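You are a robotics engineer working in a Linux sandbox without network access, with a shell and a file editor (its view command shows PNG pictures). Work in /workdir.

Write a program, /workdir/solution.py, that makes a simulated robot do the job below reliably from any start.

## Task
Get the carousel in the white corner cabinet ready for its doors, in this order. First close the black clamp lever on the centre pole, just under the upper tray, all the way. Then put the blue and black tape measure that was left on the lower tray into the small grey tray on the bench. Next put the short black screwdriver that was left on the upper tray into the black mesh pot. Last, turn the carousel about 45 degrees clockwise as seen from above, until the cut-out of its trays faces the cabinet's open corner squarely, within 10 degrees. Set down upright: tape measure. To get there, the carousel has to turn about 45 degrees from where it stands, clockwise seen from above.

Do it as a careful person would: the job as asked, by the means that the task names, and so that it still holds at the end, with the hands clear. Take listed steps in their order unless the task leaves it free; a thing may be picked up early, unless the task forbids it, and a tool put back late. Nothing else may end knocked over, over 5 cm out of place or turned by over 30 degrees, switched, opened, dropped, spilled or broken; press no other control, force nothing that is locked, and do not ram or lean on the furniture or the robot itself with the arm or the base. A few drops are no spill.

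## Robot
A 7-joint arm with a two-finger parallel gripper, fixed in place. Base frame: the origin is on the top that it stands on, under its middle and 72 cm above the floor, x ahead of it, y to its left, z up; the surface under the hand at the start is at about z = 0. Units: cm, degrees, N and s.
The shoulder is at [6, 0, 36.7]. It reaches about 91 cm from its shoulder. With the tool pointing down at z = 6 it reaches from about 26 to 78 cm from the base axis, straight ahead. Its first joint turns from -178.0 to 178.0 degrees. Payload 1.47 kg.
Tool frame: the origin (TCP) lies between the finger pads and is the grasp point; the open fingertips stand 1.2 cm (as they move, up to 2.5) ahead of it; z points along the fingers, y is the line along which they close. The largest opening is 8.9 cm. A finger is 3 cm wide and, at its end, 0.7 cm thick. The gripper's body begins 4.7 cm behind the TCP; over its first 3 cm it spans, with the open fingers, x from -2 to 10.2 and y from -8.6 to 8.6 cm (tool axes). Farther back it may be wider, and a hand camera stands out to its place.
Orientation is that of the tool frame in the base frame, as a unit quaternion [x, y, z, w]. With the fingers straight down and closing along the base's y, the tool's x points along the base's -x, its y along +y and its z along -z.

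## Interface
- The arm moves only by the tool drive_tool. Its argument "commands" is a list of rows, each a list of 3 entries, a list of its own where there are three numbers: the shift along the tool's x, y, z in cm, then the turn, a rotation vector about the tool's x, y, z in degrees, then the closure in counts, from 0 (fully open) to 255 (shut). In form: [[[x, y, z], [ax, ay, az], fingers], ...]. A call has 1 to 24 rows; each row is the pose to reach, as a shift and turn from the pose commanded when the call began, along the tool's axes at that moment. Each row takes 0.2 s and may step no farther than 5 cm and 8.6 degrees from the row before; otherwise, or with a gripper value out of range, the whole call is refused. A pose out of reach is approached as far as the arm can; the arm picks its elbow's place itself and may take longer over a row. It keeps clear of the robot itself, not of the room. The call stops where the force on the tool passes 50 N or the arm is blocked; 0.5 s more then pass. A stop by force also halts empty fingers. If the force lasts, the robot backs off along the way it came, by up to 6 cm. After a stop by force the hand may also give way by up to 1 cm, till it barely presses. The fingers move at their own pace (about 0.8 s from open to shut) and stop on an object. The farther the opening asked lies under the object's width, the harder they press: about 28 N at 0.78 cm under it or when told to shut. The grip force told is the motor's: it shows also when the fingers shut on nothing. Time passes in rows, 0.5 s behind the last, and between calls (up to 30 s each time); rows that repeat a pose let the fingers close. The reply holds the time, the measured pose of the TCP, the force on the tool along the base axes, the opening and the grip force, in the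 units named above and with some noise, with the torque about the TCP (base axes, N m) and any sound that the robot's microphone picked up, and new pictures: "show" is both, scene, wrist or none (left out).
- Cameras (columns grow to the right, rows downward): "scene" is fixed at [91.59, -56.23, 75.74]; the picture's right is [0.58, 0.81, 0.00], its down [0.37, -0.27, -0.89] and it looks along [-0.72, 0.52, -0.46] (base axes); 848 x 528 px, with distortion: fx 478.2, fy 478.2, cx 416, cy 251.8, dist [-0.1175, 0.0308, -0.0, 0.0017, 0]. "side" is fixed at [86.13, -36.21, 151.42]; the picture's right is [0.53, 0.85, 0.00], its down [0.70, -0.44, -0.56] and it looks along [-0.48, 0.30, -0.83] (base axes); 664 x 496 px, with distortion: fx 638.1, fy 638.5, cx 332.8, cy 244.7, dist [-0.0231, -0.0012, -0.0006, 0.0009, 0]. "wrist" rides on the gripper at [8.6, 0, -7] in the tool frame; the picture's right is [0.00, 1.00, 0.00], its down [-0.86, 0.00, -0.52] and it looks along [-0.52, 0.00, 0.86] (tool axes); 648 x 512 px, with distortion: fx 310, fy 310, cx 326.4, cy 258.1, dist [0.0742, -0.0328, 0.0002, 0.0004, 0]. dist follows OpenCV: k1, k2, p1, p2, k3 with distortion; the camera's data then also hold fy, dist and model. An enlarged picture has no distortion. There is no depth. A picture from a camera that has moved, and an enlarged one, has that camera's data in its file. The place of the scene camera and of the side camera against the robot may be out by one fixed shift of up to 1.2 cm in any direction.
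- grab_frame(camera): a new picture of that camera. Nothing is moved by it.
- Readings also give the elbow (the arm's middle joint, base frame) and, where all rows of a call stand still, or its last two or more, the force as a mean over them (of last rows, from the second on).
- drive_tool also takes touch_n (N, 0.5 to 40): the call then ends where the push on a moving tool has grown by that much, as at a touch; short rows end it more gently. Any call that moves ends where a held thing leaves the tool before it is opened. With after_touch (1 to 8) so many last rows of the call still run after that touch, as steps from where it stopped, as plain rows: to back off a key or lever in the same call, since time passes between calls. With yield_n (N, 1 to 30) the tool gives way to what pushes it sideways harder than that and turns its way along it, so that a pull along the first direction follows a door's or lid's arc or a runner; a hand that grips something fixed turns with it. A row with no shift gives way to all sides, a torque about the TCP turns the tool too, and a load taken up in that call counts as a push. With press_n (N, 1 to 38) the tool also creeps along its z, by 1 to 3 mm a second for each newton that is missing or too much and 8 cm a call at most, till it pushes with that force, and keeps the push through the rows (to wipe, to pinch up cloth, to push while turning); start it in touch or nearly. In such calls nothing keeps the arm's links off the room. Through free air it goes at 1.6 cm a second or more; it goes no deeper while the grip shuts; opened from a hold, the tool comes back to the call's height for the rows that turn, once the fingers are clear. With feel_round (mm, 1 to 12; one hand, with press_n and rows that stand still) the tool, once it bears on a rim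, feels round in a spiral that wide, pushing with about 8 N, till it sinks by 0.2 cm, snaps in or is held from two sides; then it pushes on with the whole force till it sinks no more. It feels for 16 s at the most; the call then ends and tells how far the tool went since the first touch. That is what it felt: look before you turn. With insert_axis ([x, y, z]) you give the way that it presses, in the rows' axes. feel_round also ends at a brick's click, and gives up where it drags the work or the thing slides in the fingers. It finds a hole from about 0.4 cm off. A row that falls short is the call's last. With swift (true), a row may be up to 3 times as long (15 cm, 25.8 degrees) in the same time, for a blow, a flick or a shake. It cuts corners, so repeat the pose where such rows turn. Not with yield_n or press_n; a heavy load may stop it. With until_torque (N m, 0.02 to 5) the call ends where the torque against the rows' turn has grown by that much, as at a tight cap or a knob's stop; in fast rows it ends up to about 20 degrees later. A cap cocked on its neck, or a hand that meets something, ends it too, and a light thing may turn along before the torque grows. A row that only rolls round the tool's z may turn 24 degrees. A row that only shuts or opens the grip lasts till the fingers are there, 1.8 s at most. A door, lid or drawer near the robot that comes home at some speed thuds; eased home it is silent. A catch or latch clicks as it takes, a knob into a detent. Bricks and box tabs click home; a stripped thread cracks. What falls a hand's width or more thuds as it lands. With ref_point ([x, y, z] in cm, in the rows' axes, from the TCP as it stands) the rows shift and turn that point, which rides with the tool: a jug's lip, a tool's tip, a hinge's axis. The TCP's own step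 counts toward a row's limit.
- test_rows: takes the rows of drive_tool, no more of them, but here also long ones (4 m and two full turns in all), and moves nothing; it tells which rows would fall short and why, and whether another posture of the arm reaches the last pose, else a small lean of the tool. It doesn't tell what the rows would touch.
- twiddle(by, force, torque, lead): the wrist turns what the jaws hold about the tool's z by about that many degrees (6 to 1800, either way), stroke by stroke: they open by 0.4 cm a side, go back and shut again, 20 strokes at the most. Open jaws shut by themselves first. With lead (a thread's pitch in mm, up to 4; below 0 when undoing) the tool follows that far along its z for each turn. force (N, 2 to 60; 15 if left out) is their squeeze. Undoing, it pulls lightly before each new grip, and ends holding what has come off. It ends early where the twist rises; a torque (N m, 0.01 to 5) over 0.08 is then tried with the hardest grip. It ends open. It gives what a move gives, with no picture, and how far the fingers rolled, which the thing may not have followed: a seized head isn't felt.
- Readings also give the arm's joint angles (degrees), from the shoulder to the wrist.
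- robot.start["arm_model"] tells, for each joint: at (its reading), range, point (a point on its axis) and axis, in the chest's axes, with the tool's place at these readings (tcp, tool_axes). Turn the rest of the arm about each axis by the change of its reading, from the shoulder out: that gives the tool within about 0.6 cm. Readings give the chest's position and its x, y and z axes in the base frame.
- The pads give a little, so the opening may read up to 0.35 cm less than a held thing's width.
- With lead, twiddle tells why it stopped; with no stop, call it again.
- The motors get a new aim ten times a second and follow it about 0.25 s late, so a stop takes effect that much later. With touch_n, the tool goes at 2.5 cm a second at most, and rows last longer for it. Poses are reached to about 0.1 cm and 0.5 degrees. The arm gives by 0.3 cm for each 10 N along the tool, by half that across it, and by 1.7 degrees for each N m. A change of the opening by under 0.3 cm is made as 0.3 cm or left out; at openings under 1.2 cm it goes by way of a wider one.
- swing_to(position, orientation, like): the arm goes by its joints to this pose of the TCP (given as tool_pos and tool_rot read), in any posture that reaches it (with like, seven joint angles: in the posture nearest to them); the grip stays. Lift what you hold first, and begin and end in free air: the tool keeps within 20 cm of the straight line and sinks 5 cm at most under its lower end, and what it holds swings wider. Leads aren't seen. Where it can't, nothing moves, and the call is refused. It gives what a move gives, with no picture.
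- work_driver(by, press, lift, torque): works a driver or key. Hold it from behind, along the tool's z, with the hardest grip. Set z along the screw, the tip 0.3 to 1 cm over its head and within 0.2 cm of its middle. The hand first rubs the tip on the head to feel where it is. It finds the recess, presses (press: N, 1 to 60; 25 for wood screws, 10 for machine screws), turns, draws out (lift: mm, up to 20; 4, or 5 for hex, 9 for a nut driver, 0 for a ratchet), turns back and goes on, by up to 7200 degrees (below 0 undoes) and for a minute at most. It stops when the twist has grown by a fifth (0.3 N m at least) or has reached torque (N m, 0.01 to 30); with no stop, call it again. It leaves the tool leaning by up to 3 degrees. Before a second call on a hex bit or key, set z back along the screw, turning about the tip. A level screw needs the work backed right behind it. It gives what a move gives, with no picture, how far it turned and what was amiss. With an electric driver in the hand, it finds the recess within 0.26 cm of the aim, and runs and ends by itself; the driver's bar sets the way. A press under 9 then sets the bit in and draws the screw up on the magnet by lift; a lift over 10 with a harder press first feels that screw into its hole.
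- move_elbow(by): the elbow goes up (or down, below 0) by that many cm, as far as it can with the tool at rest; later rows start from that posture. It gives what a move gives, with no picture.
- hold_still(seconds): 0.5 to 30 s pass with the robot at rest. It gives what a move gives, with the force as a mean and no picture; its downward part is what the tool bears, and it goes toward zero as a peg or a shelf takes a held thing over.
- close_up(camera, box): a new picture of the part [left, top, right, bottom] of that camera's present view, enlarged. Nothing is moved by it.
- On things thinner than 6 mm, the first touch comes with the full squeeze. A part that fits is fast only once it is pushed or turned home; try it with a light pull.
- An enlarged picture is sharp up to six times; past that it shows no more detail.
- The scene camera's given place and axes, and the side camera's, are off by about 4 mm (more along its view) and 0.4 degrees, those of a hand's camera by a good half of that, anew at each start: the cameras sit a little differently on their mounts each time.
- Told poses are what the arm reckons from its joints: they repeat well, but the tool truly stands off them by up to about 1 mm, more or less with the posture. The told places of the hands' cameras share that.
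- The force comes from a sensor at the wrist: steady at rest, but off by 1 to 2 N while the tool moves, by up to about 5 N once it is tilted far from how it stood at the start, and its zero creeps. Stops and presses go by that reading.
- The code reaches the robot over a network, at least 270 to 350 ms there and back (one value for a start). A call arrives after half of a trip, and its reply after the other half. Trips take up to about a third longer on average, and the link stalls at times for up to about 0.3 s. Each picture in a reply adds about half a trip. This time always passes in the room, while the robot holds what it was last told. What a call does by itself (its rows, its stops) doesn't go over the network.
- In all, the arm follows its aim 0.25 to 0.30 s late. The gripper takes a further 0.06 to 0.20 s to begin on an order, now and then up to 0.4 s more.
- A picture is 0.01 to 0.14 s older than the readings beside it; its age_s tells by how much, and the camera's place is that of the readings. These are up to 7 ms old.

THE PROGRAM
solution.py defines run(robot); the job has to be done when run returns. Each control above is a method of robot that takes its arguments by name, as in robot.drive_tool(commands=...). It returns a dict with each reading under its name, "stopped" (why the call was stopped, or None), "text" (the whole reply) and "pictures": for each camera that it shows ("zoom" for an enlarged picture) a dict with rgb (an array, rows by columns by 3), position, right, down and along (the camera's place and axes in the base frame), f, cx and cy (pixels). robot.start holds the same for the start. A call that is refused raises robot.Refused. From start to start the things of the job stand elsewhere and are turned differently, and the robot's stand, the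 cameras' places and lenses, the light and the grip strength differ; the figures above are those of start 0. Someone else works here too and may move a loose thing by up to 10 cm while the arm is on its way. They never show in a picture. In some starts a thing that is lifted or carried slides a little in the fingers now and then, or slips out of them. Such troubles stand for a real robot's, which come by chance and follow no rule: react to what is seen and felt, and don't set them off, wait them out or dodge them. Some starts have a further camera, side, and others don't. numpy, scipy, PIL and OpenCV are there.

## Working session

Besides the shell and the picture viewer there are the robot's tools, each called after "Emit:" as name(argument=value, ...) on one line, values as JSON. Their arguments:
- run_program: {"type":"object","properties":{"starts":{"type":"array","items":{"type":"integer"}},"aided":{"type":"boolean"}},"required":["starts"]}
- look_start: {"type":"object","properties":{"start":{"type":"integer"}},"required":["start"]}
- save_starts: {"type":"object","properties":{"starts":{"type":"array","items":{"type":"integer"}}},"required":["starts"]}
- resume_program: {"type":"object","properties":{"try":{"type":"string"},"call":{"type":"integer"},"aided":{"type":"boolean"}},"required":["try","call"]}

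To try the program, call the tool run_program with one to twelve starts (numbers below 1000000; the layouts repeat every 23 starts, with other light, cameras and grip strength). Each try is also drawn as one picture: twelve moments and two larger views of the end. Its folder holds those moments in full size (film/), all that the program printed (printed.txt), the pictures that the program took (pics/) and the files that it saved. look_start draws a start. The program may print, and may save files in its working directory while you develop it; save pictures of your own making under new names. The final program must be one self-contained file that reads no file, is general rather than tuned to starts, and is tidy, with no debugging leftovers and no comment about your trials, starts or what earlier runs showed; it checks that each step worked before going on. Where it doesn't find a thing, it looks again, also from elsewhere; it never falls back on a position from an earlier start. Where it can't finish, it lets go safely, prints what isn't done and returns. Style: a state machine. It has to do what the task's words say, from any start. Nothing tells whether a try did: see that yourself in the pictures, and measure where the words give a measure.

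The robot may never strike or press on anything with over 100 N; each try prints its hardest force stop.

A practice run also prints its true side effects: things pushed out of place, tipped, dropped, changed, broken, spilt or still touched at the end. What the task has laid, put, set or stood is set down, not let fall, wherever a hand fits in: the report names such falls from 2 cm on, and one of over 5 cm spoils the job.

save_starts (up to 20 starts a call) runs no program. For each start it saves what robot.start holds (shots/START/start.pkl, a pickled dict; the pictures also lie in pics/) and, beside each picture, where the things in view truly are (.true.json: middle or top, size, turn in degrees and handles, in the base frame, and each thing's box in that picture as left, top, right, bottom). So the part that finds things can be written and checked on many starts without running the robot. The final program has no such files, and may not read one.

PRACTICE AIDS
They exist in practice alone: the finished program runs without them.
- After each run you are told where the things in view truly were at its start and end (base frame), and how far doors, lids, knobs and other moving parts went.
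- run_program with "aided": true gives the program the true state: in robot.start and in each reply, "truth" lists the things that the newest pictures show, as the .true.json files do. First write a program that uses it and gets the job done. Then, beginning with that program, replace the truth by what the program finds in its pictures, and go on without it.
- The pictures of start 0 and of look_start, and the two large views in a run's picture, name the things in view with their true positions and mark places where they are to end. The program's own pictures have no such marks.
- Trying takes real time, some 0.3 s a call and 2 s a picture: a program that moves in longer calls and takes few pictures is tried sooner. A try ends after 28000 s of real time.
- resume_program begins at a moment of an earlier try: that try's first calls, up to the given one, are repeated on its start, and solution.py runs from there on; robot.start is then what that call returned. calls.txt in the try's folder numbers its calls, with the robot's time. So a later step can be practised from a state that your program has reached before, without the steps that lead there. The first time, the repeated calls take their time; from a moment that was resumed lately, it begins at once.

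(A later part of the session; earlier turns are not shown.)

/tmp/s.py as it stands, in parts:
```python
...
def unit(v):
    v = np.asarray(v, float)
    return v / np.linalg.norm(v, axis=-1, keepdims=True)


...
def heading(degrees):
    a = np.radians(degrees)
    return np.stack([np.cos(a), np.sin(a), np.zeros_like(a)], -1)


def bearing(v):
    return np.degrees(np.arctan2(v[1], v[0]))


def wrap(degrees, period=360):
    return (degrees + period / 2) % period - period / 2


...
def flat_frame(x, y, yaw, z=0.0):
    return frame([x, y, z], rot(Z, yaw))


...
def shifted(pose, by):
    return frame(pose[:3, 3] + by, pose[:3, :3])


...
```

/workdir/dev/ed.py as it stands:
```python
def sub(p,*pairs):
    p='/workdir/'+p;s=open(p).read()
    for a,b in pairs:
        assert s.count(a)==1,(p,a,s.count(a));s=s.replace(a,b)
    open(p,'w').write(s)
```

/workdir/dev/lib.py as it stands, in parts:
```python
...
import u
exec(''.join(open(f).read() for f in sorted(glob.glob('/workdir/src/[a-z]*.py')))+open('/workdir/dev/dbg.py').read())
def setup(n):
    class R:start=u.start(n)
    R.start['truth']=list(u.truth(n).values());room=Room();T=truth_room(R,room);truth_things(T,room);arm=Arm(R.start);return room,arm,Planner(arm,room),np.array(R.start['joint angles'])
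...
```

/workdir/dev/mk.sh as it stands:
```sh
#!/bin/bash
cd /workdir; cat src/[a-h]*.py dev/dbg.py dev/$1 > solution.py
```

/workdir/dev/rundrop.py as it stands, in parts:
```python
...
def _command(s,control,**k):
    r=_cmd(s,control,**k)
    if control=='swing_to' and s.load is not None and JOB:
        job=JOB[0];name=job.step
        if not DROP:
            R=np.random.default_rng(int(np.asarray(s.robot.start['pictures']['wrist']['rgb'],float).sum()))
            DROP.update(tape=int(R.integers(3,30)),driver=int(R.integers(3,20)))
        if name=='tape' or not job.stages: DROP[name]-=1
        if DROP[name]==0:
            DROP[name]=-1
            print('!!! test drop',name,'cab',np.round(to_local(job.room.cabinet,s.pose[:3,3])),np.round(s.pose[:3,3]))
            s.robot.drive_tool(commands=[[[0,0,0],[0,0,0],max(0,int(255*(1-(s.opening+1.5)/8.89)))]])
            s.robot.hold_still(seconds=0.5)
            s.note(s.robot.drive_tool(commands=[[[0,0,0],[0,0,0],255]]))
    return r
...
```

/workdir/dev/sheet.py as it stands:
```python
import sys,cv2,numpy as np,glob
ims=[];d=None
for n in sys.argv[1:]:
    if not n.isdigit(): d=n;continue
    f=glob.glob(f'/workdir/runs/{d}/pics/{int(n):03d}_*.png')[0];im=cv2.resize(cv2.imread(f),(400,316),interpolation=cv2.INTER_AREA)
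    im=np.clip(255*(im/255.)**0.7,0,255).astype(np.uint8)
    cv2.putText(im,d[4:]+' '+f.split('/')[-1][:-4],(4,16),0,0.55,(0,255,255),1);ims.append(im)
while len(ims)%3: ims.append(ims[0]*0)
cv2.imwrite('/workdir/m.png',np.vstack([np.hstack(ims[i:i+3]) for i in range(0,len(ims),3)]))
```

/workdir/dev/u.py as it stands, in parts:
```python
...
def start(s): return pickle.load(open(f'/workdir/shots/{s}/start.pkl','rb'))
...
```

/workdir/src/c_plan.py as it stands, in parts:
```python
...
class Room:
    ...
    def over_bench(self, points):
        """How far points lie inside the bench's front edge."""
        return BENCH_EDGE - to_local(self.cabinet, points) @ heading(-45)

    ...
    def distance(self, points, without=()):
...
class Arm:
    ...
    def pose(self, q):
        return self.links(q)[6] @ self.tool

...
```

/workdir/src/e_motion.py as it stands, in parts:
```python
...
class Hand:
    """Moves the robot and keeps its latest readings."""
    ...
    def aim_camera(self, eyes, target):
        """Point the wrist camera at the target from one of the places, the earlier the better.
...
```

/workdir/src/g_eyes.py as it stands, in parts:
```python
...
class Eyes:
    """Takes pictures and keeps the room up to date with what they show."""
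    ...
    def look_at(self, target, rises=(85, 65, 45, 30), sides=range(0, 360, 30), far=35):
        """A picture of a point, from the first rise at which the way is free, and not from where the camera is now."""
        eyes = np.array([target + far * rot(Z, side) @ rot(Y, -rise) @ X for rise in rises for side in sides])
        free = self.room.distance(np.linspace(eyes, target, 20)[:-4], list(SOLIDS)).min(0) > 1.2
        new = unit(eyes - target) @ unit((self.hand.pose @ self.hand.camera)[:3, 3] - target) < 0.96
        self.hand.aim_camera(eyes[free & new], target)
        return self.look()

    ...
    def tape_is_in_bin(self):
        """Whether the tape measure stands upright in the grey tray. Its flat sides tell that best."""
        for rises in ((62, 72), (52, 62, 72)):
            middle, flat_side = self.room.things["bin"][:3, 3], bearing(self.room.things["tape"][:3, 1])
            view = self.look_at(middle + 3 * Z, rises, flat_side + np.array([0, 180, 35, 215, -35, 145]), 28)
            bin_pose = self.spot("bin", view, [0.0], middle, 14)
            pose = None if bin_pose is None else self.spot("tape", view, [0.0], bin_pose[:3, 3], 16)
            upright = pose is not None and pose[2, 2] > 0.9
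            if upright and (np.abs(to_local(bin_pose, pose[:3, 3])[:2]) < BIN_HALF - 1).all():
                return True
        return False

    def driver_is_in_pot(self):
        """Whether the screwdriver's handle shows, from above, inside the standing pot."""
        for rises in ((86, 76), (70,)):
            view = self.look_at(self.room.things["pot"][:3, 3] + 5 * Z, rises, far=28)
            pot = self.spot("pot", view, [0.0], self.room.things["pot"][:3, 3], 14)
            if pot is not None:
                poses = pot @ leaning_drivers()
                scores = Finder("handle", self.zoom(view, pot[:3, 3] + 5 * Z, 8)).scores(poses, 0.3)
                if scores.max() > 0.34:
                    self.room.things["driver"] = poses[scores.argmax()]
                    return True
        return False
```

Emit:
run_program(starts=[89,90,91,92,93,94,95,96,97,98,99,100])

```text
start 89: the program ran to its end; ended at 389 s after 214 calls; force stops 0; side effects: none; picture: runs/028_start89/film.png
truly, at the start (base frame, cm): tray clamp lever middle [14.2, 63.0, 30.8], turned to 70.0 degrees (shut 0.0, open 70.0); tape measure middle [17.2, 57.4, 12.7], turned 150.0 degrees; grey fittings tray top [32.4, -31.5, 0.3], turned -179.0 degrees; stubby screwdriver middle [7.1, 56.4, 42.6], turned 118.0 degrees; pen pot middle [10.6, -20.8, 4.9], turned 125.0 degrees; carousel middle [18.9, 71.3, 16.2], turned to 45.0 degrees (shut 0.0, open 360.0)
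truly, at the end (base frame, cm): tray clamp lever middle [16.7, 69.5, 31.4], turned to 0.0 degrees (shut 0.0, open 70.0); tape measure middle [32.5, -31.6, 3.7], turned 76.0 degrees; grey fittings tray top [32.4, -31.5, 0.3], turned -179.0 degrees; stubby screwdriver middle [10.9, -19.8, 5.2], turned -122.0 degrees; pen pot middle [10.6, -20.8, 4.9], turned 125.0 degrees; carousel middle [21.0, 72.4, 16.2], turned to 0.1 degrees (shut 0.0, open 360.0)
truly, parts that move: tray clamp lever turns from 0 (shut) to 70 (open) degrees: 70 at the start, 0 to 70 on the way, 0 at the end; carousel turns from 0 (shut) to 360 (open) degrees: 45 at the start, 0.1 to 45 on the way, 0.1 at the end; upper carousel tray slides from 0 (shut) to 120 (open) mm: -70 at the start, -70 to -70 on the way, -70 at the end; screwdriver reverse button slides from 0 (shut) to 3 (open) mm: -0 at the start, -0 to -0 on the way, -0 at the end; screwdriver forward button slides from 0 (shut) to 3 (open) mm: -0 at the start, -0 to -0 on the way, -0 at the end; lower left door holder turns from 0 (shut) to 19 (open) degrees: 18 at the start, 0.2 to 18 on the way, 0.2 at the end; screwdriver bit holder turns from 0 (shut) to 360 (open) degrees: 0 at the start, 0 to 0 on the way, 0 at the end; lower right door holder turns from 0 (shut) to 19 (open) degrees: 18 at the start, 18 to 18 on the way, 18 at the end
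lever: survey
lever: find_things
lever: check_lever
lever: close_lever
lever: check_lever
tape: pick
tape: place
  setback: the tape has slid between the fingers
tape: place
tape: check_placed
driver: pick
driver: place
driver: check_placed
turn: check_turn
turn: turn_carousel
turn: check_turn
The job is done.

start 90: the program ran to its end; ended at 293 s after 165 calls; force stops 0; side effects: none; picture: runs/028_start90/film.png
truly, at the start (base frame, cm): tray clamp lever middle [21.3, 55.9, 30.8], turned to 70.0 degrees (shut 0.0, open 70.0); tape measure middle [17.9, 42.0, 12.7], turned -61.0 degrees; grey fittings tray top [36.2, -32.0, 0.3], turned -101.0 degrees; stubby screwdriver middle [22.1, 45.4, 42.6], turned 132.0 degrees; pen pot middle [17.4, -16.5, 4.9], turned -169.0 degrees; carousel middle [25.9, 64.3, 16.2], turned to 45.0 degrees (shut 0.0, open 360.0); upper left door holder middle [31.2, 41.2, 82.1], turned to 18.0 degrees (shut 0.0, open 19.0)
truly, at the end (base frame, cm): tray clamp lever middle [23.8, 62.5, 31.4], turned to 0.0 degrees (shut 0.0, open 70.0); tape measure middle [36.3, -31.8, 3.7], turned -117.0 degrees; grey fittings tray top [36.2, -32.0, 0.3], turned -101.0 degrees; stubby screwdriver middle [16.7, -15.7, 5.2], turned -56.0 degrees; pen pot middle [17.4, -16.5, 4.9], turned -169.0 degrees; carousel middle [28.1, 65.3, 16.2], turned to 0.1 degrees (shut 0.0, open 360.0); upper right door holder middle [41.4, 44.7, 82.1], turned to 0.2 degrees (shut 0.0, open 19.0); upper left door holder middle [15.3, 44.6, 82.1], turned to 0.2 degrees (shut 0.0, open 19.0)
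truly, parts that move: tray clamp lever turns from 0 (shut) to 70 (open) degrees: 70 at the start, -0 to 70 on the way, 0 at the end; carousel turns from 0 (shut) to 360 (open) degrees: 45 at the start, 0.1 to 45 on the way, 0.1 at the end; upper left door holder turns from 0 (shut) to 19 (open) degrees: 18 at the start, 0.2 to 18 on the way, 0.2 at the end; upper carousel tray slides from 0 (shut) to 120 (open) mm: -70 at the start, -70 to -70 on the way, -70 at the end; screwdriver reverse button slides from 0 (shut) to 3 (open) mm: -0 at the start, -0 to -0 on the way, -0 at the end; screwdriver forward button slides from 0 (shut) to 3 (open) mm: -0 at the start, -0 to -0 on the way, -0 at the end; screwdriver bit holder turns from 0 (shut) to 360 (open) degrees: 0 at the start, 0 to 0 on the way, 0 at the end; lower left door holder turns from 0 (shut) to 19 (open) degrees: 18 at the start, 0.2 to 18 on the way, 0.2 at the end
lever: survey
lever: find_things
lever: check_lever
lever: close_lever
lever: check_lever
tape: pick
tape: place
tape: check_placed
driver: pick
driver: place
driver: check_placed
turn: check_turn
turn: turn_carousel
turn: check_turn
The job is done.

start 91: the program ran to its end; ended at 374 s after 214 calls; force stops 0; side effects: none; picture: runs/028_start91/film.png
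truly, at the start (base frame, cm): tray clamp lever middle [14.2, 63.0, 30.8], turned to 70.0 degrees (shut 0.0, open 70.0); tape measure middle [5.8, 42.8, 12.7], turned 11.0 degrees; grey fittings tray top [26.8, -35.6, 0.3], turned 141.0 degrees; stubby screwdriver middle [16.4, 47.9, 42.6], turned -53.0 degrees; pen pot middle [24.0, -17.0, 4.9], turned -102.0 degrees; carousel middle [18.8, 71.3, 16.2], turned to 45.0 degrees (shut 0.0, open 360.0); upper left door holder middle [24.1, 48.3, 82.1], turned to 18.0 degrees (shut 0.0, open 19.0)
truly, at the end (base frame, cm): tray clamp lever middle [16.7, 69.5, 31.4], turned to 0.0 degrees (shut 0.0, open 70.0); tape measure middle [28.2, -33.3, 3.7], turned -39.0 degrees; stubby screwdriver middle [23.5, -17.3, 5.1], turned 41.0 degrees; pen pot middle [23.9, -17.1, 4.9], turned -102.0 degrees; carousel middle [21.0, 72.4, 16.2], turned to 0.1 degrees (shut 0.0, open 360.0); upper right door holder middle [34.3, 51.7, 82.1], turned to 0.2 degrees (shut 0.0, open 19.0); upper left door holder middle [8.2, 51.7, 82.1], turned to 0.2 degrees (shut 0.0, open 19.0)
truly, parts that move: tray clamp lever turns from 0 (shut) to 70 (open) degrees: 70 at the start, -0 to 70 on the way, 0 at the end; carousel turns from 0 (shut) to 360 (open) degrees: 45 at the start, 0.1 to 45 on the way, 0.1 at the end; upper left door holder turns from 0 (shut) to 19 (open) degrees: 18 at the start, 0.2 to 18 on the way, 0.2 at the end; upper carousel tray slides from 0 (shut) to 120 (open) mm: -70 at the start, -70 to -70 on the way, -70 at the end; screwdriver reverse button slides from 0 (shut) to 3 (open) mm: -0 at the start, -0 to -0 on the way, -0 at the end; screwdriver forward button slides from 0 (shut) to 3 (open) mm: -0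 at the start, -0 to -0 on the way, -0 at the end; lower left door holder turns from 0 (shut) to 19 (open) degrees: 18 at the start, 0.2 to 18 on the way, 0.2 at the end; screwdriver bit holder turns from 0 (shut) to 360 (open) degrees: 0 at the start, 0 to 0 on the way, 0 at the end
lever: survey
lever: find_things
lever: check_lever
lever: close_lever
  setback: swing_to was refused: it found no way there; nothing moved
lever: close_lever
  setback: swing_to was refused: it found no way there; nothing moved
lever: close_lever
lever: check_lever
tape: pick
tape: place
tape: check_placed
driver: pick
driver: place
driver: pick
driver: place
driver: check_placed
turn: check_turn
turn: turn_carousel
turn: check_turn
The job is done.

start 92: the program ran to its end; ended at 363 s after 213 calls; force stops 0; side effects: none; picture: runs/028_start92/film.png
truly, at the start (base frame, cm): tray clamp lever middle [14.2, 63.0, 30.8], turned to 70.0 degrees (shut 0.0, open 70.0); tape measure middle [20.8, 35.5, 12.7], turned 128.0 degrees; grey fittings tray top [27.4, -26.9, 0.3], turned -54.0 degrees; stubby screwdriver middle [13.5, 45.8, 42.6], turned -141.0 degrees; pen pot middle [9.9, -18.9, 4.9], turned 19.0 degrees; carousel middle [18.8, 71.3, 16.2], turned to 45.0 degrees (shut 0.0, open 360.0); upper left door holder middle [24.1, 48.3, 82.1], turned to 18.0 degrees (shut 0.0, open 19.0)
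truly, at the end (base frame, cm): tray clamp lever middle [16.7, 69.5, 31.4], turned to 0.0 degrees (shut 0.0, open 70.0); tape measure middle [27.8, -26.7, 3.7], turned 53.0 degrees; stubby screwdriver middle [10.0, -19.0, 3.8], turned -178.0 degrees; pen pot middle [10.1, -18.9, 4.9], turned 19.0 degrees; carousel middle [21.0, 72.4, 16.2], turned to 0.1 degrees (shut 0.0, open 360.0); upper left door holder middle [8.2, 51.7, 82.1], turned to 0.2 degrees (shut 0.0, open 19.0); upper right door holder middle [34.3, 51.7, 82.1], turned to 0.2 degrees (shut 0.0, open 19.0)
truly, parts that move: tray clamp lever turns from 0 (shut) to 70 (open) degrees: 70 at the start, 0 to 70 on the way, 0 at the end; carousel turns from 0 (shut) to 360 (open) degrees: 45 at the start, 0.1 to 45 on the way, 0.1 at the end; upper left door holder turns from 0 (shut) to 19 (open) degrees: 18 at the start, 0.2 to 18 on the way, 0.2 at the end; upper carousel tray slides from 0 (shut) to 120 (open) mm: -70 at the start, -70 to -70 on the way, -70 at the end; screwdriver reverse button slides from 0 (shut) to 3 (open) mm: -0 at the start, -0 to -0 on the way, -0 at the end; screwdriver forward button slides from 0 (shut) to 3 (open) mm: -0 at the start, -0 to -0 on the way, -0 at the end; lower left door holder turns from 0 (shut) to 19 (open) degrees: 18 at the start, 0.2 to 18 on the way, 0.2 at the end; screwdriver bit holder turns from 0 (shut) to 360 (open) degrees: 0 at the start, 0 to 0 on the way, 0 at the end
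lever: survey
lever: find_things
lever: check_lever
lever: close_lever
lever: check_lever
tape: pick
tape: place
tape: check_placed
driver: pick
driver: place
driver: pick
driver: place
driver: check_placed
turn: check_turn
turn: turn_carousel
turn: check_turn
The job is done.

start 93: the program ran to its end; ended at 371 s after 206 calls; force stops 0; side effects: none; picture: runs/028_start93/film.png
truly, at the start (base frame, cm): tray clamp lever middle [21.3, 55.9, 30.8], turned to 70.0 degrees (shut 0.0, open 70.0); tape measure middle [27.2, 28.7, 12.7], turned 118.0 degrees; grey fittings tray top [35.1, -39.3, 0.3], turned -160.0 degrees; stubby screwdriver middle [15.4, 41.4, 42.6], turned 62.0 degrees; pen pot middle [19.6, -26.2, 4.9], turned 43.0 degrees; carousel middle [25.9, 64.3, 16.2], turned to 45.0 degrees (shut 0.0, open 360.0)
truly, at the end (base frame, cm): tray clamp lever middle [23.8, 62.4, 31.4], turned to 0.0 degrees (shut 0.0, open 70.0); tape measure middle [35.4, -39.3, 3.7], turned -9.0 degrees; grey fittings tray top [35.1, -39.3, 0.3], turned -160.0 degrees; stubby screwdriver middle [19.3, -26.9, 5.2], turned 66.0 degrees; pen pot middle [19.6, -26.3, 4.9], turned 43.0 degrees; carousel middle [28.1, 65.3, 16.2], turned to 0.1 degrees (shut 0.0, open 360.0); upper left door holder middle [15.3, 44.6, 82.1], turned to 0.2 degrees (shut 0.0, open 19.0)
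truly, parts that move: tray clamp lever turns from 0 (shut) to 70 (open) degrees: 70 at the start, 0 to 70 on the way, 0 at the end; carousel turns from 0 (shut) to 360 (open) degrees: 45 at the start, 0.1 to 45.2 on the way, 0.1 at the end; upper carousel tray slides from 0 (shut) to 120 (open) mm: -70 at the start, -70 to -70 on the way, -70 at the end; screwdriver reverse button slides from 0 (shut) to 3 (open) mm: -0 at the start, -0 to -0 on the way, -0 at the end; screwdriver forward button slides from 0 (shut) to 3 (open) mm: -0 at the start, -0 to -0 on the way, -0 at the end; screwdriver bit holder turns from 0 (shut) to 360 (open) degrees: 0 at the start, 0 to 0 on the way, 0 at the end; lower left door holder turns from 0 (shut) to 19 (open) degrees: 18 at the start, 0.2 to 18 on the way, 0.2 at the end; lower right door holder turns from 0 (shut) to 19 (open) degrees: 18 at the start, 18 to 18 on the way, 18 at the end
lever: survey
lever: find_things
lever: check_lever
lever: close_lever
lever: check_lever
tape: pick
tape: place
  setback: the held thing left the fingers
tape: recover
tape: pick
tape: place
tape: check_placed
driver: pick
driver: place
driver: pick
driver: place
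driver: check_placed
turn: check_turn
turn: turn_carousel
turn: check_turn
The job is done.

start 94: the program ran to its end; ended at 350 s after 199 calls; force stops 0; side effects: none; picture: runs/028_start94/film.png
truly, at the start (base frame, cm): tray clamp lever middle [17.7, 59.4, 30.8], turned to 70.0 degrees (shut 0.0, open 70.0); tape measure middle [21.5, 50.6, 12.7], turned -78.0 degrees; grey fittings tray top [19.5, -29.6, 0.3], turned 139.0 degrees; stubby screwdriver middle [23.8, 39.8, 42.6], turned -58.0 degrees; pen pot middle [10.9, -18.5, 4.9], turned -169.0 degrees; carousel middle [22.4, 67.8, 16.2], turned to 45.0 degrees (shut 0.0, open 360.0)
truly, at the end (base frame, cm): tray clamp lever middle [20.3, 66.0, 31.4], turned to 0.0 degrees (shut 0.0, open 70.0); tape measure middle [17.9, -31.4, 3.7], turned -131.0 degrees; grey fittings tray top [19.5, -29.6, 0.3], turned 139.0 degrees; stubby screwdriver middle [10.2, -18.4, 5.2], turned -5.0 degrees; pen pot middle [10.8, -18.5, 4.9], turned -169.0 degrees; carousel middle [24.5, 68.9, 16.2], turned to -0.1 degrees (shut 0.0, open 360.0); upper left door holder middle [11.7, 48.2, 82.1], turned to 0.1 degrees (shut 0.0, open 19.0)
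truly, parts that move: tray clamp lever turns from 0 (shut) to 70 (open) degrees: 70 at the start, -0 to 70 on the way, 0 at the end; carousel turns from 0 (shut) to 360 (open) degrees: 45 at the start, -0.1 to 45 on the way, -0.1 at the end; upper left door holder turns from 0 (shut) to 19 (open) degrees: 18 at the start, 0.1 to 18 on the way, 0.1 at the end; upper carousel tray slides from 0 (shut) to 120 (open) mm: -70 at the start, -70 to -70 on the way, -70 at the end; screwdriver reverse button slides from 0 (shut) to 3 (open) mm: -0 at the start, -0 to -0 on the way, -0 at the end; screwdriver forward button slides from 0 (shut) to 3 (open) mm: -0 at the start, -0 to -0 on the way, -0 at the end; screwdriver bit holder turns from 0 (shut) to 360 (open) degrees: 0 at the start, 0 to 0 on the way, 0 at the end; lower left door holder turns from 0 (shut) to 19 (open) degrees: 18 at the start, 0.1 to 18 on the way, 0.1 at the end
lever: survey
lever: find_things
lever: check_lever
lever: close_lever
lever: check_lever
tape: pick
tape: place
tape: check_placed
driver: pick
driver: place
driver: pick
driver: place
driver: check_placed
turn: check_turn
turn: turn_carousel
turn: check_turn
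The job is done.

start 95: the program ran to its end; ended at 383 s after 205 calls; force stops 0; side effects: none; picture: runs/028_start95/film.png
truly, at the start (base frame, cm): tray clamp lever middle [14.2, 63.0, 30.8], turned to 70.0 degrees (shut 0.0, open 70.0); tape measure middle [7.9, 37.8, 12.7], turned 74.0 degrees; grey fittings tray top [32.5, -36.6, 0.3], turned 107.0 degrees; stubby screwdriver middle [19.4, 51.6, 42.6], turned 70.0 degrees; pen pot middle [19.0, -20.0, 4.9], turned 139.0 degrees; carousel middle [18.9, 71.3, 16.2], turned to 45.0 degrees (shut 0.0, open 360.0); upper left door holder middle [24.2, 48.3, 82.1], turned to 18.0 degrees (shut 0.0, open 19.0)
truly, at the end (base frame, cm): tray clamp lever middle [16.7, 69.5, 31.4], turned to 0.0 degrees (shut 0.0, open 70.0); tape measure middle [34.5, -34.6, 3.7], turned -73.0 degrees; grey fittings tray top [32.5, -36.5, 0.3], turned 107.0 degrees; stubby screwdriver middle [20.1, -19.6, 4.9], turned -161.0 degrees; pen pot middle [19.1, -20.0, 4.9], turned 139.0 degrees; carousel middle [21.0, 72.4, 16.2], turned to 0.0 degrees (shut 0.0, open 360.0); upper left door holder middle [8.1, 51.7, 82.1], turned to 0.0 degrees (shut 0.0, open 19.0); upper right door holder middle [34.3, 51.7, 82.1], turned to 0.0 degrees (shut 0.0, open 19.0)
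truly, parts that move: tray clamp lever turns from 0 (shut) to 70 (open) degrees: 70 at the start, 0 to 70 on the way, 0 at the end; carousel turns from 0 (shut) to 360 (open) degrees: 45 at the start, 0 to 45 on the way, 0 at the end; upper left door holder turns from 0 (shut) to 19 (open) degrees: 18 at the start, 0 to 18 on the way, 0 at the end; upper right door holder turns from 0 (shut) to 19 (open) degrees: 18 at the start, 0 to 18 on the way, 0 at the end; upper carousel tray slides from 0 (shut) to 120 (open) mm: -70 at the start, -70 to -70 on the way, -70 at the end; screwdriver reverse button slides from 0 (shut) to 3 (open) mm: -0 at the start, -0 to -0 on the way, -0 at the end; lower left door holder turns from 0 (shut) to 19 (open) degrees: 18 at the start, 0 to 18 on the way, 0 at the end; screwdriver forward button slides from 0 (shut) to 3 (open) mm: -0 at the start, -0 to -0 on the way, -0 at the end
lever: survey
lever: find_things
lever: check_lever
lever: close_lever
lever: check_lever
tape: pick
  setback: the hand met something on its way in
tape: pick
tape: place
tape: check_placed
driver: pick
driver: place
driver: check_placed
turn: check_turn
turn: turn_carousel
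turn: check_turn
The job is done.

start 96: the program ran to its end; ended at 310 s after 178 calls; force stops 0; side effects: none; picture: runs/028_start96/film.png
truly, at the start (base frame, cm): tray clamp lever middle [14.2, 63.0, 30.8], turned to 70.0 degrees (shut 0.0, open 70.0); tape measure middle [10.1, 45.4, 12.7], turned 169.0 degrees; grey fittings tray top [35.0, -33.1, 0.3], turned -145.0 degrees; stubby screwdriver middle [11.9, 53.2, 42.6], turned 104.0 degrees; pen pot middle [18.3, -22.3, 4.9], turned -67.0 degrees; carousel middle [18.8, 71.3, 16.2], turned to 45.0 degrees (shut 0.0, open 360.0); upper left door holder middle [24.1, 48.3, 82.1], turned to 18.0 degrees (shut 0.0, open 19.0)
truly, at the end (base frame, cm): tray clamp lever middle [16.7, 69.5, 31.4], turned to 0.0 degrees (shut 0.0, open 70.0); tape measure middle [36.5, -35.2, 3.7], turned 36.0 degrees; grey fittings tray top [35.0, -33.1, 0.3], turned -145.0 degrees; stubby screwdriver middle [18.4, -22.3, 3.9], turned -147.0 degrees; pen pot middle [18.4, -22.1, 4.9], turned -67.0 degrees; carousel middle [21.0, 72.4, 16.2], turned to 0.1 degrees (shut 0.0, open 360.0); upper left door holder middle [8.2, 51.7, 82.1], turned to 0.2 degrees (shut 0.0, open 19.0); upper right door holder middle [34.3, 51.7, 82.1], turned to 0.2 degrees (shut 0.0, open 19.0)
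truly, parts that move: tray clamp lever turns from 0 (shut) to 70 (open) degrees: 70 at the start, 0 to 70 on the way, 0 at the end; carousel turns from 0 (shut) to 360 (open) degrees: 45 at the start, 0.1 to 45 on the way, 0.1 at the end; upper left door holder turns from 0 (shut) to 19 (open) degrees: 18 at the start, 0.2 to 18 on the way, 0.2 at the end; upper carousel tray slides from 0 (shut) to 120 (open) mm: -70 at the start, -70 to -70 on the way, -70 at the end; screwdriver reverse button slides from 0 (shut) to 3 (open) mm: -0 at the start, -0 to -0 on the way, -0 at the end; lower left door holder turns from 0 (shut) to 19 (open) degrees: 18 at the start, 0.2 to 18 on the way, 0.2 at the end; screwdriver forward button slides from 0 (shut) to 3 (open) mm: -0 at the start, -0 to -0 on the way, -0 at the end; screwdriver bit holder turns from 0 (shut) to 360 (open) degrees: 0 at the start, 0 to 0 on the way, 0 at the end
lever: survey
lever: find_things
lever: check_lever
lever: close_lever
lever: check_lever
tape: pick
tape: place
tape: check_placed
driver: pick
driver: place
driver: check_placed
turn: check_turn
turn: turn_carousel
turn: check_turn
The job is done.

start 97: the program ran to its end; ended at 309 s after 172 calls; force stops 0; side effects: none; picture: runs/028_start97/film.png
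truly, at the start (base frame, cm): tray clamp lever middle [17.7, 59.4, 30.8], turned to 70.0 degrees (shut 0.0, open 70.0); tape measure middle [9.7, 36.3, 12.7], turned -61.0 degrees; grey fittings tray top [34.5, -31.1, 0.3], turned -16.0 degrees; stubby screwdriver middle [20.9, 32.0, 42.6], turned -149.0 degrees; pen pot middle [13.5, -21.3, 4.9], turned -145.0 degrees; carousel middle [22.4, 67.8, 16.2], turned to 45.0 degrees (shut 0.0, open 360.0); upper left door holder middle [27.7, 44.7, 82.1], turned to 18.0 degrees (shut 0.0, open 19.0)
truly, at the end (base frame, cm): tray clamp lever middle [20.2, 66.0, 31.4], turned to 0.0 degrees (shut 0.0, open 70.0); tape measure middle [34.6, -31.2, 3.7], turned 119.0 degrees; grey fittings tray top [34.5, -31.1, 0.3], turned -16.0 degrees; stubby screwdriver middle [12.5, -21.0, 5.2], turned -25.0 degrees; pen pot middle [13.5, -21.3, 4.9], turned -145.0 degrees; carousel middle [24.5, 68.9, 16.2], turned to 0.1 degrees (shut 0.0, open 360.0); upper left door holder middle [11.7, 48.1, 82.1], turned to 0.2 degrees (shut 0.0, open 19.0); upper right door holder middle [37.8, 48.2, 82.1], turned to 0.2 degrees (shut 0.0, open 19.0)
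truly, parts that move: tray clamp lever turns from 0 (shut) to 70 (open) degrees: 70 at the start, 0 to 70 on the way, 0 at the end; carousel turns from 0 (shut) to 360 (open) degrees: 45 at the start, 0.1 to 45 on the way, 0.1 at the end; upper left door holder turns from 0 (shut) to 19 (open) degrees: 18 at the start, 0.2 to 18 on the way, 0.2 at the end; upper right door holder turns from 0 (shut) to 19 (open) degrees: 18 at the start, 0.2 to 18 on the way, 0.2 at the end; upper carousel tray slides from 0 (shut) to 120 (open) mm: -70 at the start, -70 to -70 on the way, -70 at the end; screwdriver reverse button slides from 0 (shut) to 3 (open) mm: -0 at the start, -0 to -0 on the way, -0 at the end; screwdriver forward button slides from 0 (shut) to 3 (open) mm: -0 at the start, -0 to -0 on the way, -0 at the end; screwdriver bit holder turns from 0 (shut) to 360 (open) degrees: 0 at the start, 0 to 0 on the way, 0 at the end
lever: survey
lever: find_things
lever: check_lever
lever: close_lever
lever: check_lever
tape: pick
tape: place
tape: check_placed
driver: pick
driver: place
driver: check_placed
turn: check_turn
turn: turn_carousel
turn: check_turn
The job is done.

start 98: the program ran to its end; ended at 350 s after 188 calls; force stops 0; side effects: none; picture: runs/028_start98/film.png
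truly, at the start (base frame, cm): tray clamp lever middle [14.2, 63.0, 30.8], turned to 70.0 degrees (shut 0.0, open 70.0); tape measure middle [17.5, 45.9, 12.7], turned -132.0 degrees; grey fittings tray top [30.3, -36.7, 0.3], turned -17.0 degrees; stubby screwdriver middle [18.9, 52.1, 42.6], turned 124.0 degrees; pen pot middle [13.0, -22.1, 4.9], turned -176.0 degrees; carousel middle [18.8, 71.3, 16.2], turned to 45.0 degrees (shut 0.0, open 360.0); upper left door holder middle [24.1, 48.3, 82.1], turned to 18.0 degrees (shut 0.0, open 19.0)
truly, at the end (base frame, cm): tray clamp lever middle [16.7, 69.5, 31.4], turned to 0.0 degrees (shut 0.0, open 70.0); tape measure middle [29.1, -36.2, 3.7], turned -92.0 degrees; grey fittings tray top [30.4, -36.7, 0.3], turned -17.0 degrees; stubby screwdriver middle [14.1, -21.7, 4.9], turned -159.0 degrees; pen pot middle [13.1, -22.0, 4.9], turned -176.0 degrees; carousel middle [21.0, 72.4, 16.2], turned to 0.1 degrees (shut 0.0, open 360.0); upper left door holder middle [8.2, 51.7, 82.1], turned to 0.2 degrees (shut 0.0, open 19.0); upper right door holder middle [34.3, 51.7, 82.1], turned to 0.2 degrees (shut 0.0, open 19.0)
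truly, parts that move: tray clamp lever turns from 0 (shut) to 70 (open) degrees: 70 at the start, 0 to 70 on the way, 0 at the end; carousel turns from 0 (shut) to 360 (open) degrees: 45 at the start, 0.1 to 45 on the way, 0.1 at the end; upper left door holder turns from 0 (shut) to 19 (open) degrees: 18 at the start, 0.2 to 18 on the way, 0.2 at the end; upper carousel tray slides from 0 (shut) to 120 (open) mm: -70 at the start, -70 to -70 on the way, -70 at the end; screwdriver reverse button slides from 0 (shut) to 3 (open) mm: -0 at the start, -0 to -0 on the way, -0 at the end; screwdriver forward button slides from 0 (shut) to 3 (open) mm: -0 at the start, -0 to -0 on the way, -0 at the end; lower left door holder turns from 0 (shut) to 19 (open) degrees: 18 at the start, 0.2 to 18 on the way, 0.2 at the end; screwdriver bit holder turns from 0 (shut) to 360 (open) degrees: 0 at the start, 0 to 0 on the way, 0 at the end
lever: survey
lever: find_things
lever: check_lever
lever: close_lever
lever: check_lever
tape: pick
tape: place
tape: check_placed
driver: pick
driver: place
driver: check_placed
turn: check_turn
turn: turn_carousel
turn: check_turn
The job is done.

start 99: the program ran to its end; ended at 263 s after 161 calls; force stops 0; side effects: none; picture: runs/028_start99/film.png
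truly, at the start (base frame, cm): tray clamp lever middle [21.3, 55.9, 30.8], turned to 70.0 degrees (shut 0.0, open 70.0); tape measure middle [29.7, 46.5, 12.7], turned 80.0 degrees; grey fittings tray top [33.4, -37.1, 0.3], turned -58.0 degrees; stubby screwdriver middle [17.6, 50.3, 42.6], turned 141.0 degrees; pen pot middle [18.5, -23.3, 4.9], turned 13.0 degrees; carousel middle [25.9, 64.3, 16.2], turned to 45.0 degrees (shut 0.0, open 360.0); upper left door holder middle [31.2, 41.2, 82.1], turned to 18.0 degrees (shut 0.0, open 19.0)
truly, at the end (base frame, cm): tray clamp lever middle [25.0, 59.2, 31.4], turned to 0.1 degrees (shut 0.0, open 70.0); tape measure middle [33.7, -36.9, 3.7], turned 17.0 degrees; grey fittings tray top [33.4, -37.1, 0.3], turned -58.0 degrees; stubby screwdriver middle [18.4, -22.3, 5.0], turned -73.0 degrees; pen pot middle [18.5, -23.3, 4.9], turned 13.0 degrees; carousel middle [25.9, 64.3, 16.2], turned to 45.2 degrees (shut 0.0, open 360.0); fittings tray middle [33.4, -37.1, 2.3], turned -58.0 degrees; screwdriver battery middle [29.0, 2.2, 2.1], turned 53.0 degrees; screwdriver reverse button middle [21.1, 8.2, 4.3], slid to -0.0 (shut 0.0, open 0.3); cordless screwdriver middle [23.0, 6.8, 2.1], turned 53.0 degrees; screwdriver forward button middle [19.4, 9.5, 4.3], slid to -0.0 (shut 0.0, open 0.3); screwdriver bit holder middle [15.3, 12.6, 2.1], turned to 0.0 degrees (shut 0.0, open 360.0); padded batten middle [53.4, -11.0, 2.3], turned -46.0 degrees
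truly, parts that move: tray clamp lever turns from 0 (shut) to 70 (open) degrees: 70 at the start, 0.1 to 70 on the way, 0.1 at the end; carousel turns from 0 (shut) to 360 (open) degrees: 45 at the start, 45 to 45.2 on the way, 45.2 at the end; upper left door holder turns from 0 (shut) to 19 (open) degrees: 18 at the start, 18 to 18 on the way, 18 at the end; upper carousel tray slides from 0 (shut) to 120 (open) mm: -70 at the start, -70 to -70 on the way, -70 at the end; screwdriver reverse button slides from 0 (shut) to 3 (open) mm: -0 at the start, -0 to -0 on the way, -0 at the end; screwdriver forward button slides from 0 (shut) to 3 (open) mm: -0 at the start, -0 to -0 on the way, -0 at the end; screwdriver bit holder turns from 0 (shut) to 360 (open) degrees: 0 at the start, 0 to 0 on the way, 0 at the end; lower left door holder turns from 0 (shut) to 19 (open) degrees: 18 at the start, 18 to 18 on the way, 18 at the end
lever: survey
lever: find_things
lever: check_lever
lever: close_lever
lever: check_lever
tape: pick
tape: place
tape: check_placed
driver: pick
driver: place
driver: check_placed
  setback: no posture reaches the place to look from
driver: check_placed
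  setback: no posture reaches the place to look from
driver: check_placed
  setback: no posture reaches the place to look from
driver: check_placed
  setback: no posture reaches the place to look from
driver: check_placed
  setback: no posture reaches the place to look from
driver: check_placed
  setback: no posture reaches the place to look from
driver: check_placed
  setback: no posture reaches the place to look from
driver: check_placed
  setback: no posture reaches the place to look from
Not done: putting the screwdriver into the pot; turning the carousel square

start 100: the program ran to its end; ended at 346 s after 190 calls; force stops 0; side effects: none; picture: runs/028_start100/film.png
truly, at the start (base frame, cm): tray clamp lever middle [14.2, 63.0, 30.8], turned to 70.0 degrees (shut 0.0, open 70.0); tape measure middle [10.0, 48.6, 12.7], turned -54.0 degrees; grey fittings tray top [29.3, -37.6, 0.3], turned 42.0 degrees; stubby screwdriver middle [17.9, 40.4, 42.6], turned -3.0 degrees; pen pot middle [20.2, -24.4, 4.9], turned 171.0 degrees; carousel middle [18.8, 71.3, 16.2], turned to 45.0 degrees (shut 0.0, open 360.0); upper left door holder middle [24.1, 48.3, 82.1], turned to 18.0 degrees (shut 0.0, open 19.0)
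truly, at the end (base frame, cm): tray clamp lever middle [16.7, 69.5, 31.4], turned to 0.0 degrees (shut 0.0, open 70.0); tape measure middle [29.4, -37.6, 3.7], turned 57.0 degrees; grey fittings tray top [29.3, -37.6, 0.3], turned 42.0 degrees; stubby screwdriver middle [19.1, -24.7, 5.2], turned 27.0 degrees; pen pot middle [20.2, -24.4, 4.9], turned 171.0 degrees; carousel middle [21.0, 72.4, 16.2], turned to 0.1 degrees (shut 0.0, open 360.0); upper right door holder middle [34.3, 51.7, 82.1], turned to 0.2 degrees (shut 0.0, open 19.0); upper left door holder middle [8.2, 51.7, 82.1], turned to 0.2 degrees (shut 0.0, open 19.0)
truly, parts that move: tray clamp lever turns from 0 (shut) to 70 (open) degrees: 70 at the start, -0 to 70 on the way, 0 at the end; carousel turns from 0 (shut) to 360 (open) degrees: 45 at the start, 0.1 to 45.3 on the way, 0.1 at the end; upper left door holder turns from 0 (shut) to 19 (open) degrees: 18 at the start, 0.2 to 18 on the way, 0.2 at the end; upper right door holder turns from 0 (shut) to 19 (open) degrees: 18 at the start, 0.2 to 18 on the way, 0.2 at the end; upper carousel tray slides from 0 (shut) to 120 (open) mm: -70 at the start, -70 to -70 on the way, -70 at the end; screwdriver reverse button slides from 0 (shut) to 3 (open) mm: -0 at the start, -0 to -0 on the way, -0 at the end; lower left door holder turns from 0 (shut) to 19 (open) degrees: 18 at the start, 0.2 to 18 on the way, 0.2 at the end; screwdriver forward button slides from 0 (shut) to 3 (open) mm: -0 at the start, -0 to -0 on the way, -0 at the end
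lever: survey
lever: find_things
lever: check_lever
lever: close_lever
lever: check_lever
tape: pick
tape: place
tape: check_placed
driver: pick
driver: place
driver: check_placed
turn: check_turn
turn: turn_carousel
turn: check_turn
The job is done.
```

```bash
cd /workdir; tail -22 runs/028_start99/calls.txt; ls runs/028_start99/pics | tail -12; python dev/sheet.py 028_start99 $(ls runs/028_start99/pics | grep png | tail -6 | cut -d_ -f1 | sed 's/^0*//' | tr '\n' ' '); tail -1 runs/028_start99/calls.txt; cat runs/028_start99/pics/$(ls runs/028_start99/pics | grep json | grep wrist| tail -1) | head -c 600
```

```text
140 229.0 s swing_to
141 230.1 s swing_to
142 231.2 s swing_to
143 232.3 s swing_to
144 233.4 s swing_to
145 234.5 s swing_to
146 235.6 s swing_to
147 236.7 s swing_to
148 237.9 s swing_to
149 238.3 s grab_frame
150 240.2 s drive_tool
151 240.5 s grab_frame
152 241.0 s grab_frame
153 243.2 s drive_tool
154 244.4 s drive_tool
155 249.6 s drive_tool
156 252.7 s drive_tool
157 254.0 s drive_tool
158 255.4 s hold_still
159 257.5 s drive_tool
160 258.9 s hold_still
161 262.4 s drive_tool
128_wrist.json
128_wrist.png
129_zoom.json
129_zoom.png
139_wrist.json
139_wrist.png
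178_wrist.json
178_wrist.png
180_wrist.json
180_wrist.png
181_wrist.json
181_wrist.png
161 262.4 s drive_tool
{"position": [17.89, -22.11, 34.12], "right": [-0.5039, 0.8638, -0.0021], "down": [0.8462, 0.4942, 0.1993], "along": [0.1733, 0.0987, -0.9799], "f": 310.0, "cx": 326.4, "cy": 258.1, "fy": 310.0, "dist": [0.0742, -0.0328, 0.0002, 0.0004, 0], "model": "radial", "age_s": 0.033}
```

View /workdir/m.png

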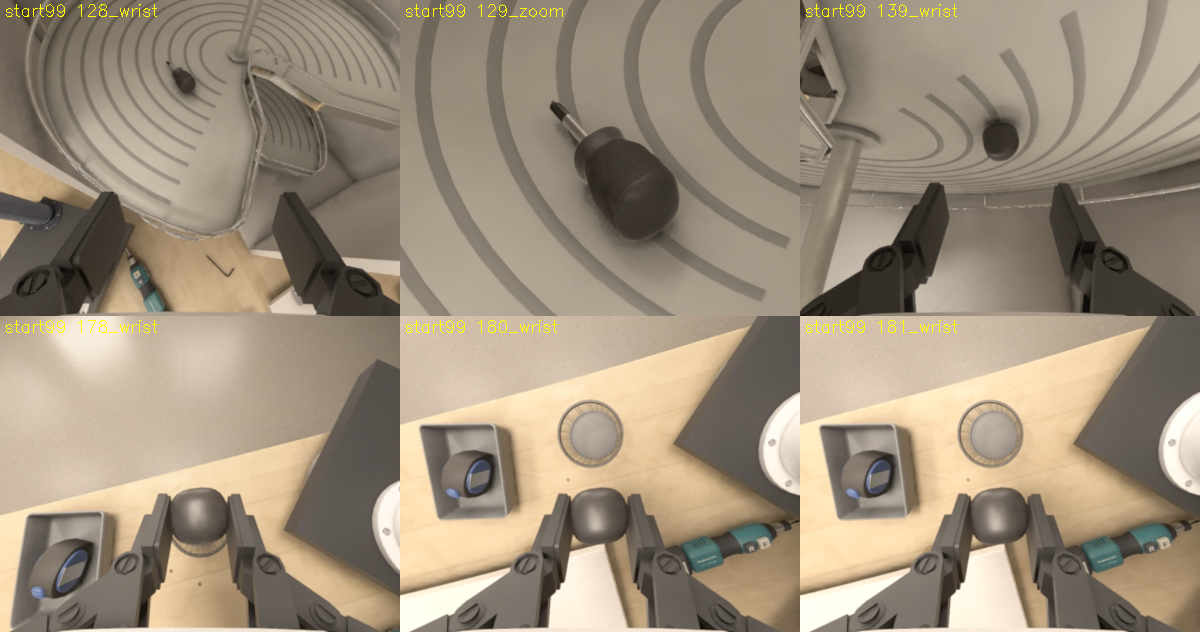

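```bash
cd /workdir && python - <<'EOF'
import json,numpy as np
p=np.array(json.load(open('runs/028_start99/pics/178_wrist.json'))['position'])-[18.5,-23.3,5];print(p,'rise',np.degrees(np.arcsin(p[2]/np.linalg.norm(p))))
EOF
grep -c "was refused" runs/0{1[6-9],2}*/printed.txt | grep -v ":0"; for f in $(grep -l REFUSED runs/0*/full.txt); do echo $f; grep -B2 -A4 REFUSED $f | cut -c1-130; done | head -80; sed -n 14,40p runs/028_start91/calls.txt | tr '\n' ';'
```

```text
[-0.46 -0.28 29.11] rise 88.94018541744126
runs/020_start14/printed.txt:1
runs/023_start61/printed.txt:1
runs/025_start67/printed.txt:1
runs/027_start84/printed.txt:1
runs/028_start91/printed.txt:2
runs/020_start14/full.txt
driver: place
  #121 swing 241.9 [-65, -1, 102, 101, 32, 56, -42] dev 3.5 [46.83, 41.59, 49.64] 5.16 [-0.9, 0.1, 0.7]  
  #122 REFUSED swing_to it found no way there; nothing moved
  setback: swing_to was refused: it found no way there; nothing moved
driver: place
  #123 swing 245.6 [-56, 9, 92, 101, 24, 58, -29] dev 0.2 [49.0, 37.28, 49.84] 5.16 [-1.2, -0.2, 1.0]  
  #124 swing 247.1 [-50, 17, 86, 98, 9, 57, -13] dev 1.2 [53.51, 32.93, 49.13] 5.16 [-0.8, -0.2, 0.8]  
runs/023_start61/full.txt
  #58 swing 107.6 [16, 26, 49, 169, 9, -63, -23] dev 0.8 [24.71, 37.53, 20.15] 6.2 [-0.8, -0.8, -0.9]  
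  #59 swing 108.7 [16, 26, 48, 171, 7, -60, -24] dev 0.5 [22.5, 36.41, 17.94] 6.2 [-1.4, -0.6, -0.7]  
  #60 REFUSED swing_to it found no way there; nothing moved
  setback: swing_to was refused: it found no way there; nothing moved
tape: pick
  #61 swing 111.4 [16, 26, 45, 169, -1, -63, -20] dev 0.6 [24.02, 38.6, 20.97] 6.2 [-1.0, -0.9, -0.9]  
  #62 swing 113.6 [6, 27, 17, 167, -57, -63, -2] dev 1.0 [25.81, 32.61, 21.16] 6.2 [-1.0, -0.8, -0.6]  
runs/025_start67/full.txt
  #144 swing 233.7 [-79, -19, 5, 148, 57, 49, -100] dev 2.3 [27.61, -34.92, 31.18] 3.41 [0.1, 0.2, -0.9]  
  #145 swing 235.0 [-74, -20, 4, 147, 69, 39, -82] dev 0.8 [29.54, -37.94, 33.64] 3.41 [0.2, 0.1, -1.0]  
  #146 REFUSED swing_to it found no way there; nothing moved
  setback: swing_to was refused: it found no way there; nothing moved
driver: place
  #147 swing 239.4 [-66, -17, 7, 151, 96, 16, -44] dev 1.2 [27.82, -39.19, 29.59] 3.41 [-0.1, 0.1, -1.4]  
  #148 swing 240.8 [-62, -15, 7, 153, 109, 4, -26] dev 0.6 [25.16, -37.2, 26.31] 3.41 [0.0, -0.3, -0.7]  
runs/027_start84/full.txt
  #56 swing 102.2 [13, 28, 51, 167, 8, -63, -23] dev 1.7 [25.94, 38.65, 20.96] 6.19 [-0.2, 1.0, 0.1]  
  #57 swing 103.3 [14, 27, 50, 169, 6, -61, -23] dev 1.0 [23.83, 38.25, 20.07] 6.19 [-0.6, 0.1, -0.2]  
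  #58 REFUSED swing_to it found no way there; nothing moved
  setback: swing_to was refused: it found no way there; nothing moved
tape: pick
  #59 swing 106.8 [0, 27, 19, 166, -60, -61, 0] dev 1.3 [26.72, 32.35, 21.63] 6.19 [-1.0, 0.4, -0.7]  
  #60 swing 108.8 [-9, 26, 0, 163, -108, -65, 14] dev 0.8 [21.21, 22.09, 23.13] 6.19 [-0.7, 0.4, 0.0]  
14 19.4 s close_up;15 19.9 s grab_frame;16 20.6 s close_up;17 23.1 s swing_to;18 25.1 s swing_to;19 25.4 s grab_frame;20 26.8 s close_up;21 28.5 s grab_frame;22 31.4 s swing_to;23 31.7 s grab_frame;24 32.4 s close_up;25 34.5 s drive_tool;26 41.5 s swing_to;27 43.6 s swing_to;28 44.8 s swing_to;29 46.3 s drive_tool;30 50.3 s drive_tool;31 54.2 s swing_to;32 55.6 s swing_to;33 57.2 s swing_to;34 59.3 s swing_to;35 60.4 s swing_to;36 61.6 s swing_to;37 62.7 s swing_to;38 64.0 s swing_to;39 65.2 s swing_to;40 66.3 s swing_to;
```

```bash
cd /workdir && cat > /tmp/e.py <<'EOF'
import sys;sys.path.insert(0,'/workdir/dev')
from ed import sub
sub('src/g_eyes.py',
('''"""A picture of a point, from the first rise at which the way is free, and not from where the camera is now."""''',
 '''"""A picture of a point, from the first rise at which the way is free; if it can be, from a new side."""'''),
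('''        self.hand.aim_camera(eyes[free & new], target)
''','''        self.hand.aim_camera(np.vstack([eyes[free & new], eyes[free & ~new]]), target)
'''),
('for rises in ((62, 72), (52, 62, 72)):','for rises in ((62, 72, 82), (52, 66, 80)):'),
('for rises in ((86, 76), (70,)):','for rises in ((86, 76), (70, 80)):'))
EOF
python /tmp/e.py; cat > dev/x18.py <<'EOF'
# can the camera get to the check views for displaced pots / bins, from any camera place?
from lib import *
from multiprocessing import Pool
cv2.setNumThreads(1)
class Done(Exception): pass
def one(seed):
    R=np.random.default_rng(seed);n=seed%23;room,arm,pl,q=setup(n);room.lever_opening=0
    class Rb: start=u.start(n)
    hand=Hand(Rb,pl);eyes=Eyes(hand);out=[]
    for name in('bin','pot'):
        for _ in range(50):
            P=shifted(room.things[name],R.uniform(0,10)*heading(R.uniform(0,360)));old=room.things.pop(name)
            ok=room.distance(P[None,:3,3]+5*Z)[0]>4.9 and room.over_bench(P[:3,3])>5;room.things[name]=old
            if ok: room.things[name]=P;break
    room.things['tape']=room.things['bin']@flat_frame(0,0,R.uniform(0,360),3.65)
    def go(post):
        hand.q=post[0];hand.pose=arm.pose(post[0])[0];raise Done
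    hand.go=go
    for name,z,looks in(('bin',3,((62,72,82),(52,66,80))),('pot',5,((86,76),(70,80)))):
        t=room.things[name][:3,3]+z*Z;fs=bearing(room.things['tape'][:3,1])
        for rises in looks:
            try: eyes.look_at(t,rises,fs+np.array([0,180,35,215,-35,145]) if name=='bin' else range(0,360,30),28)
            except Done: e=unit((hand.pose@hand.camera)[:3,3]-t);out+=[np.degrees(np.arcsin(e[2])),abs(wrap(bearing(e)-fs,180))]
            except Setback: out+=[-1,-1]
    return out
R=np.array(Pool(2).map(one,range(92)))
for k in range(4): print(k,Counter(R[:,2*k].round().tolist()),Counter(R[:,2*k+1].round().tolist()) if k<2 else '')
EOF
cd dev; OMP_NUM_THREADS=1 timeout 560 python x18.py
```

```text
0 Counter({62.0: 92}) Counter({0.0: 88, 35.0: 4})
1 Counter({52.0: 92}) Counter({35.0: 83, 0.0: 9})
2 Counter({86.0: 92}) 
3 Counter({70.0: 92}) 
```

```bash
cd /workdir && sed -i 's/DROP.update(tape=int(R.integers(3,30)),driver=int(R.integers(3,20)))/DROP.update(tape=int(R.integers(1,18)),driver=int(R.integers(1,15)))/' dev/rundrop.py && diff <(head -n $(wc -l < dev/run.py) dev/rundrop.py) dev/run.py; cat dev/run.py > /tmp/r.py; sed -n '/^exec_run=None/,$p' dev/rundrop.py >> /tmp/r.py; cp /tmp/r.py dev/rundrop.py; bash dev/mk.sh rundrop.py
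```

```text
(no output)
```

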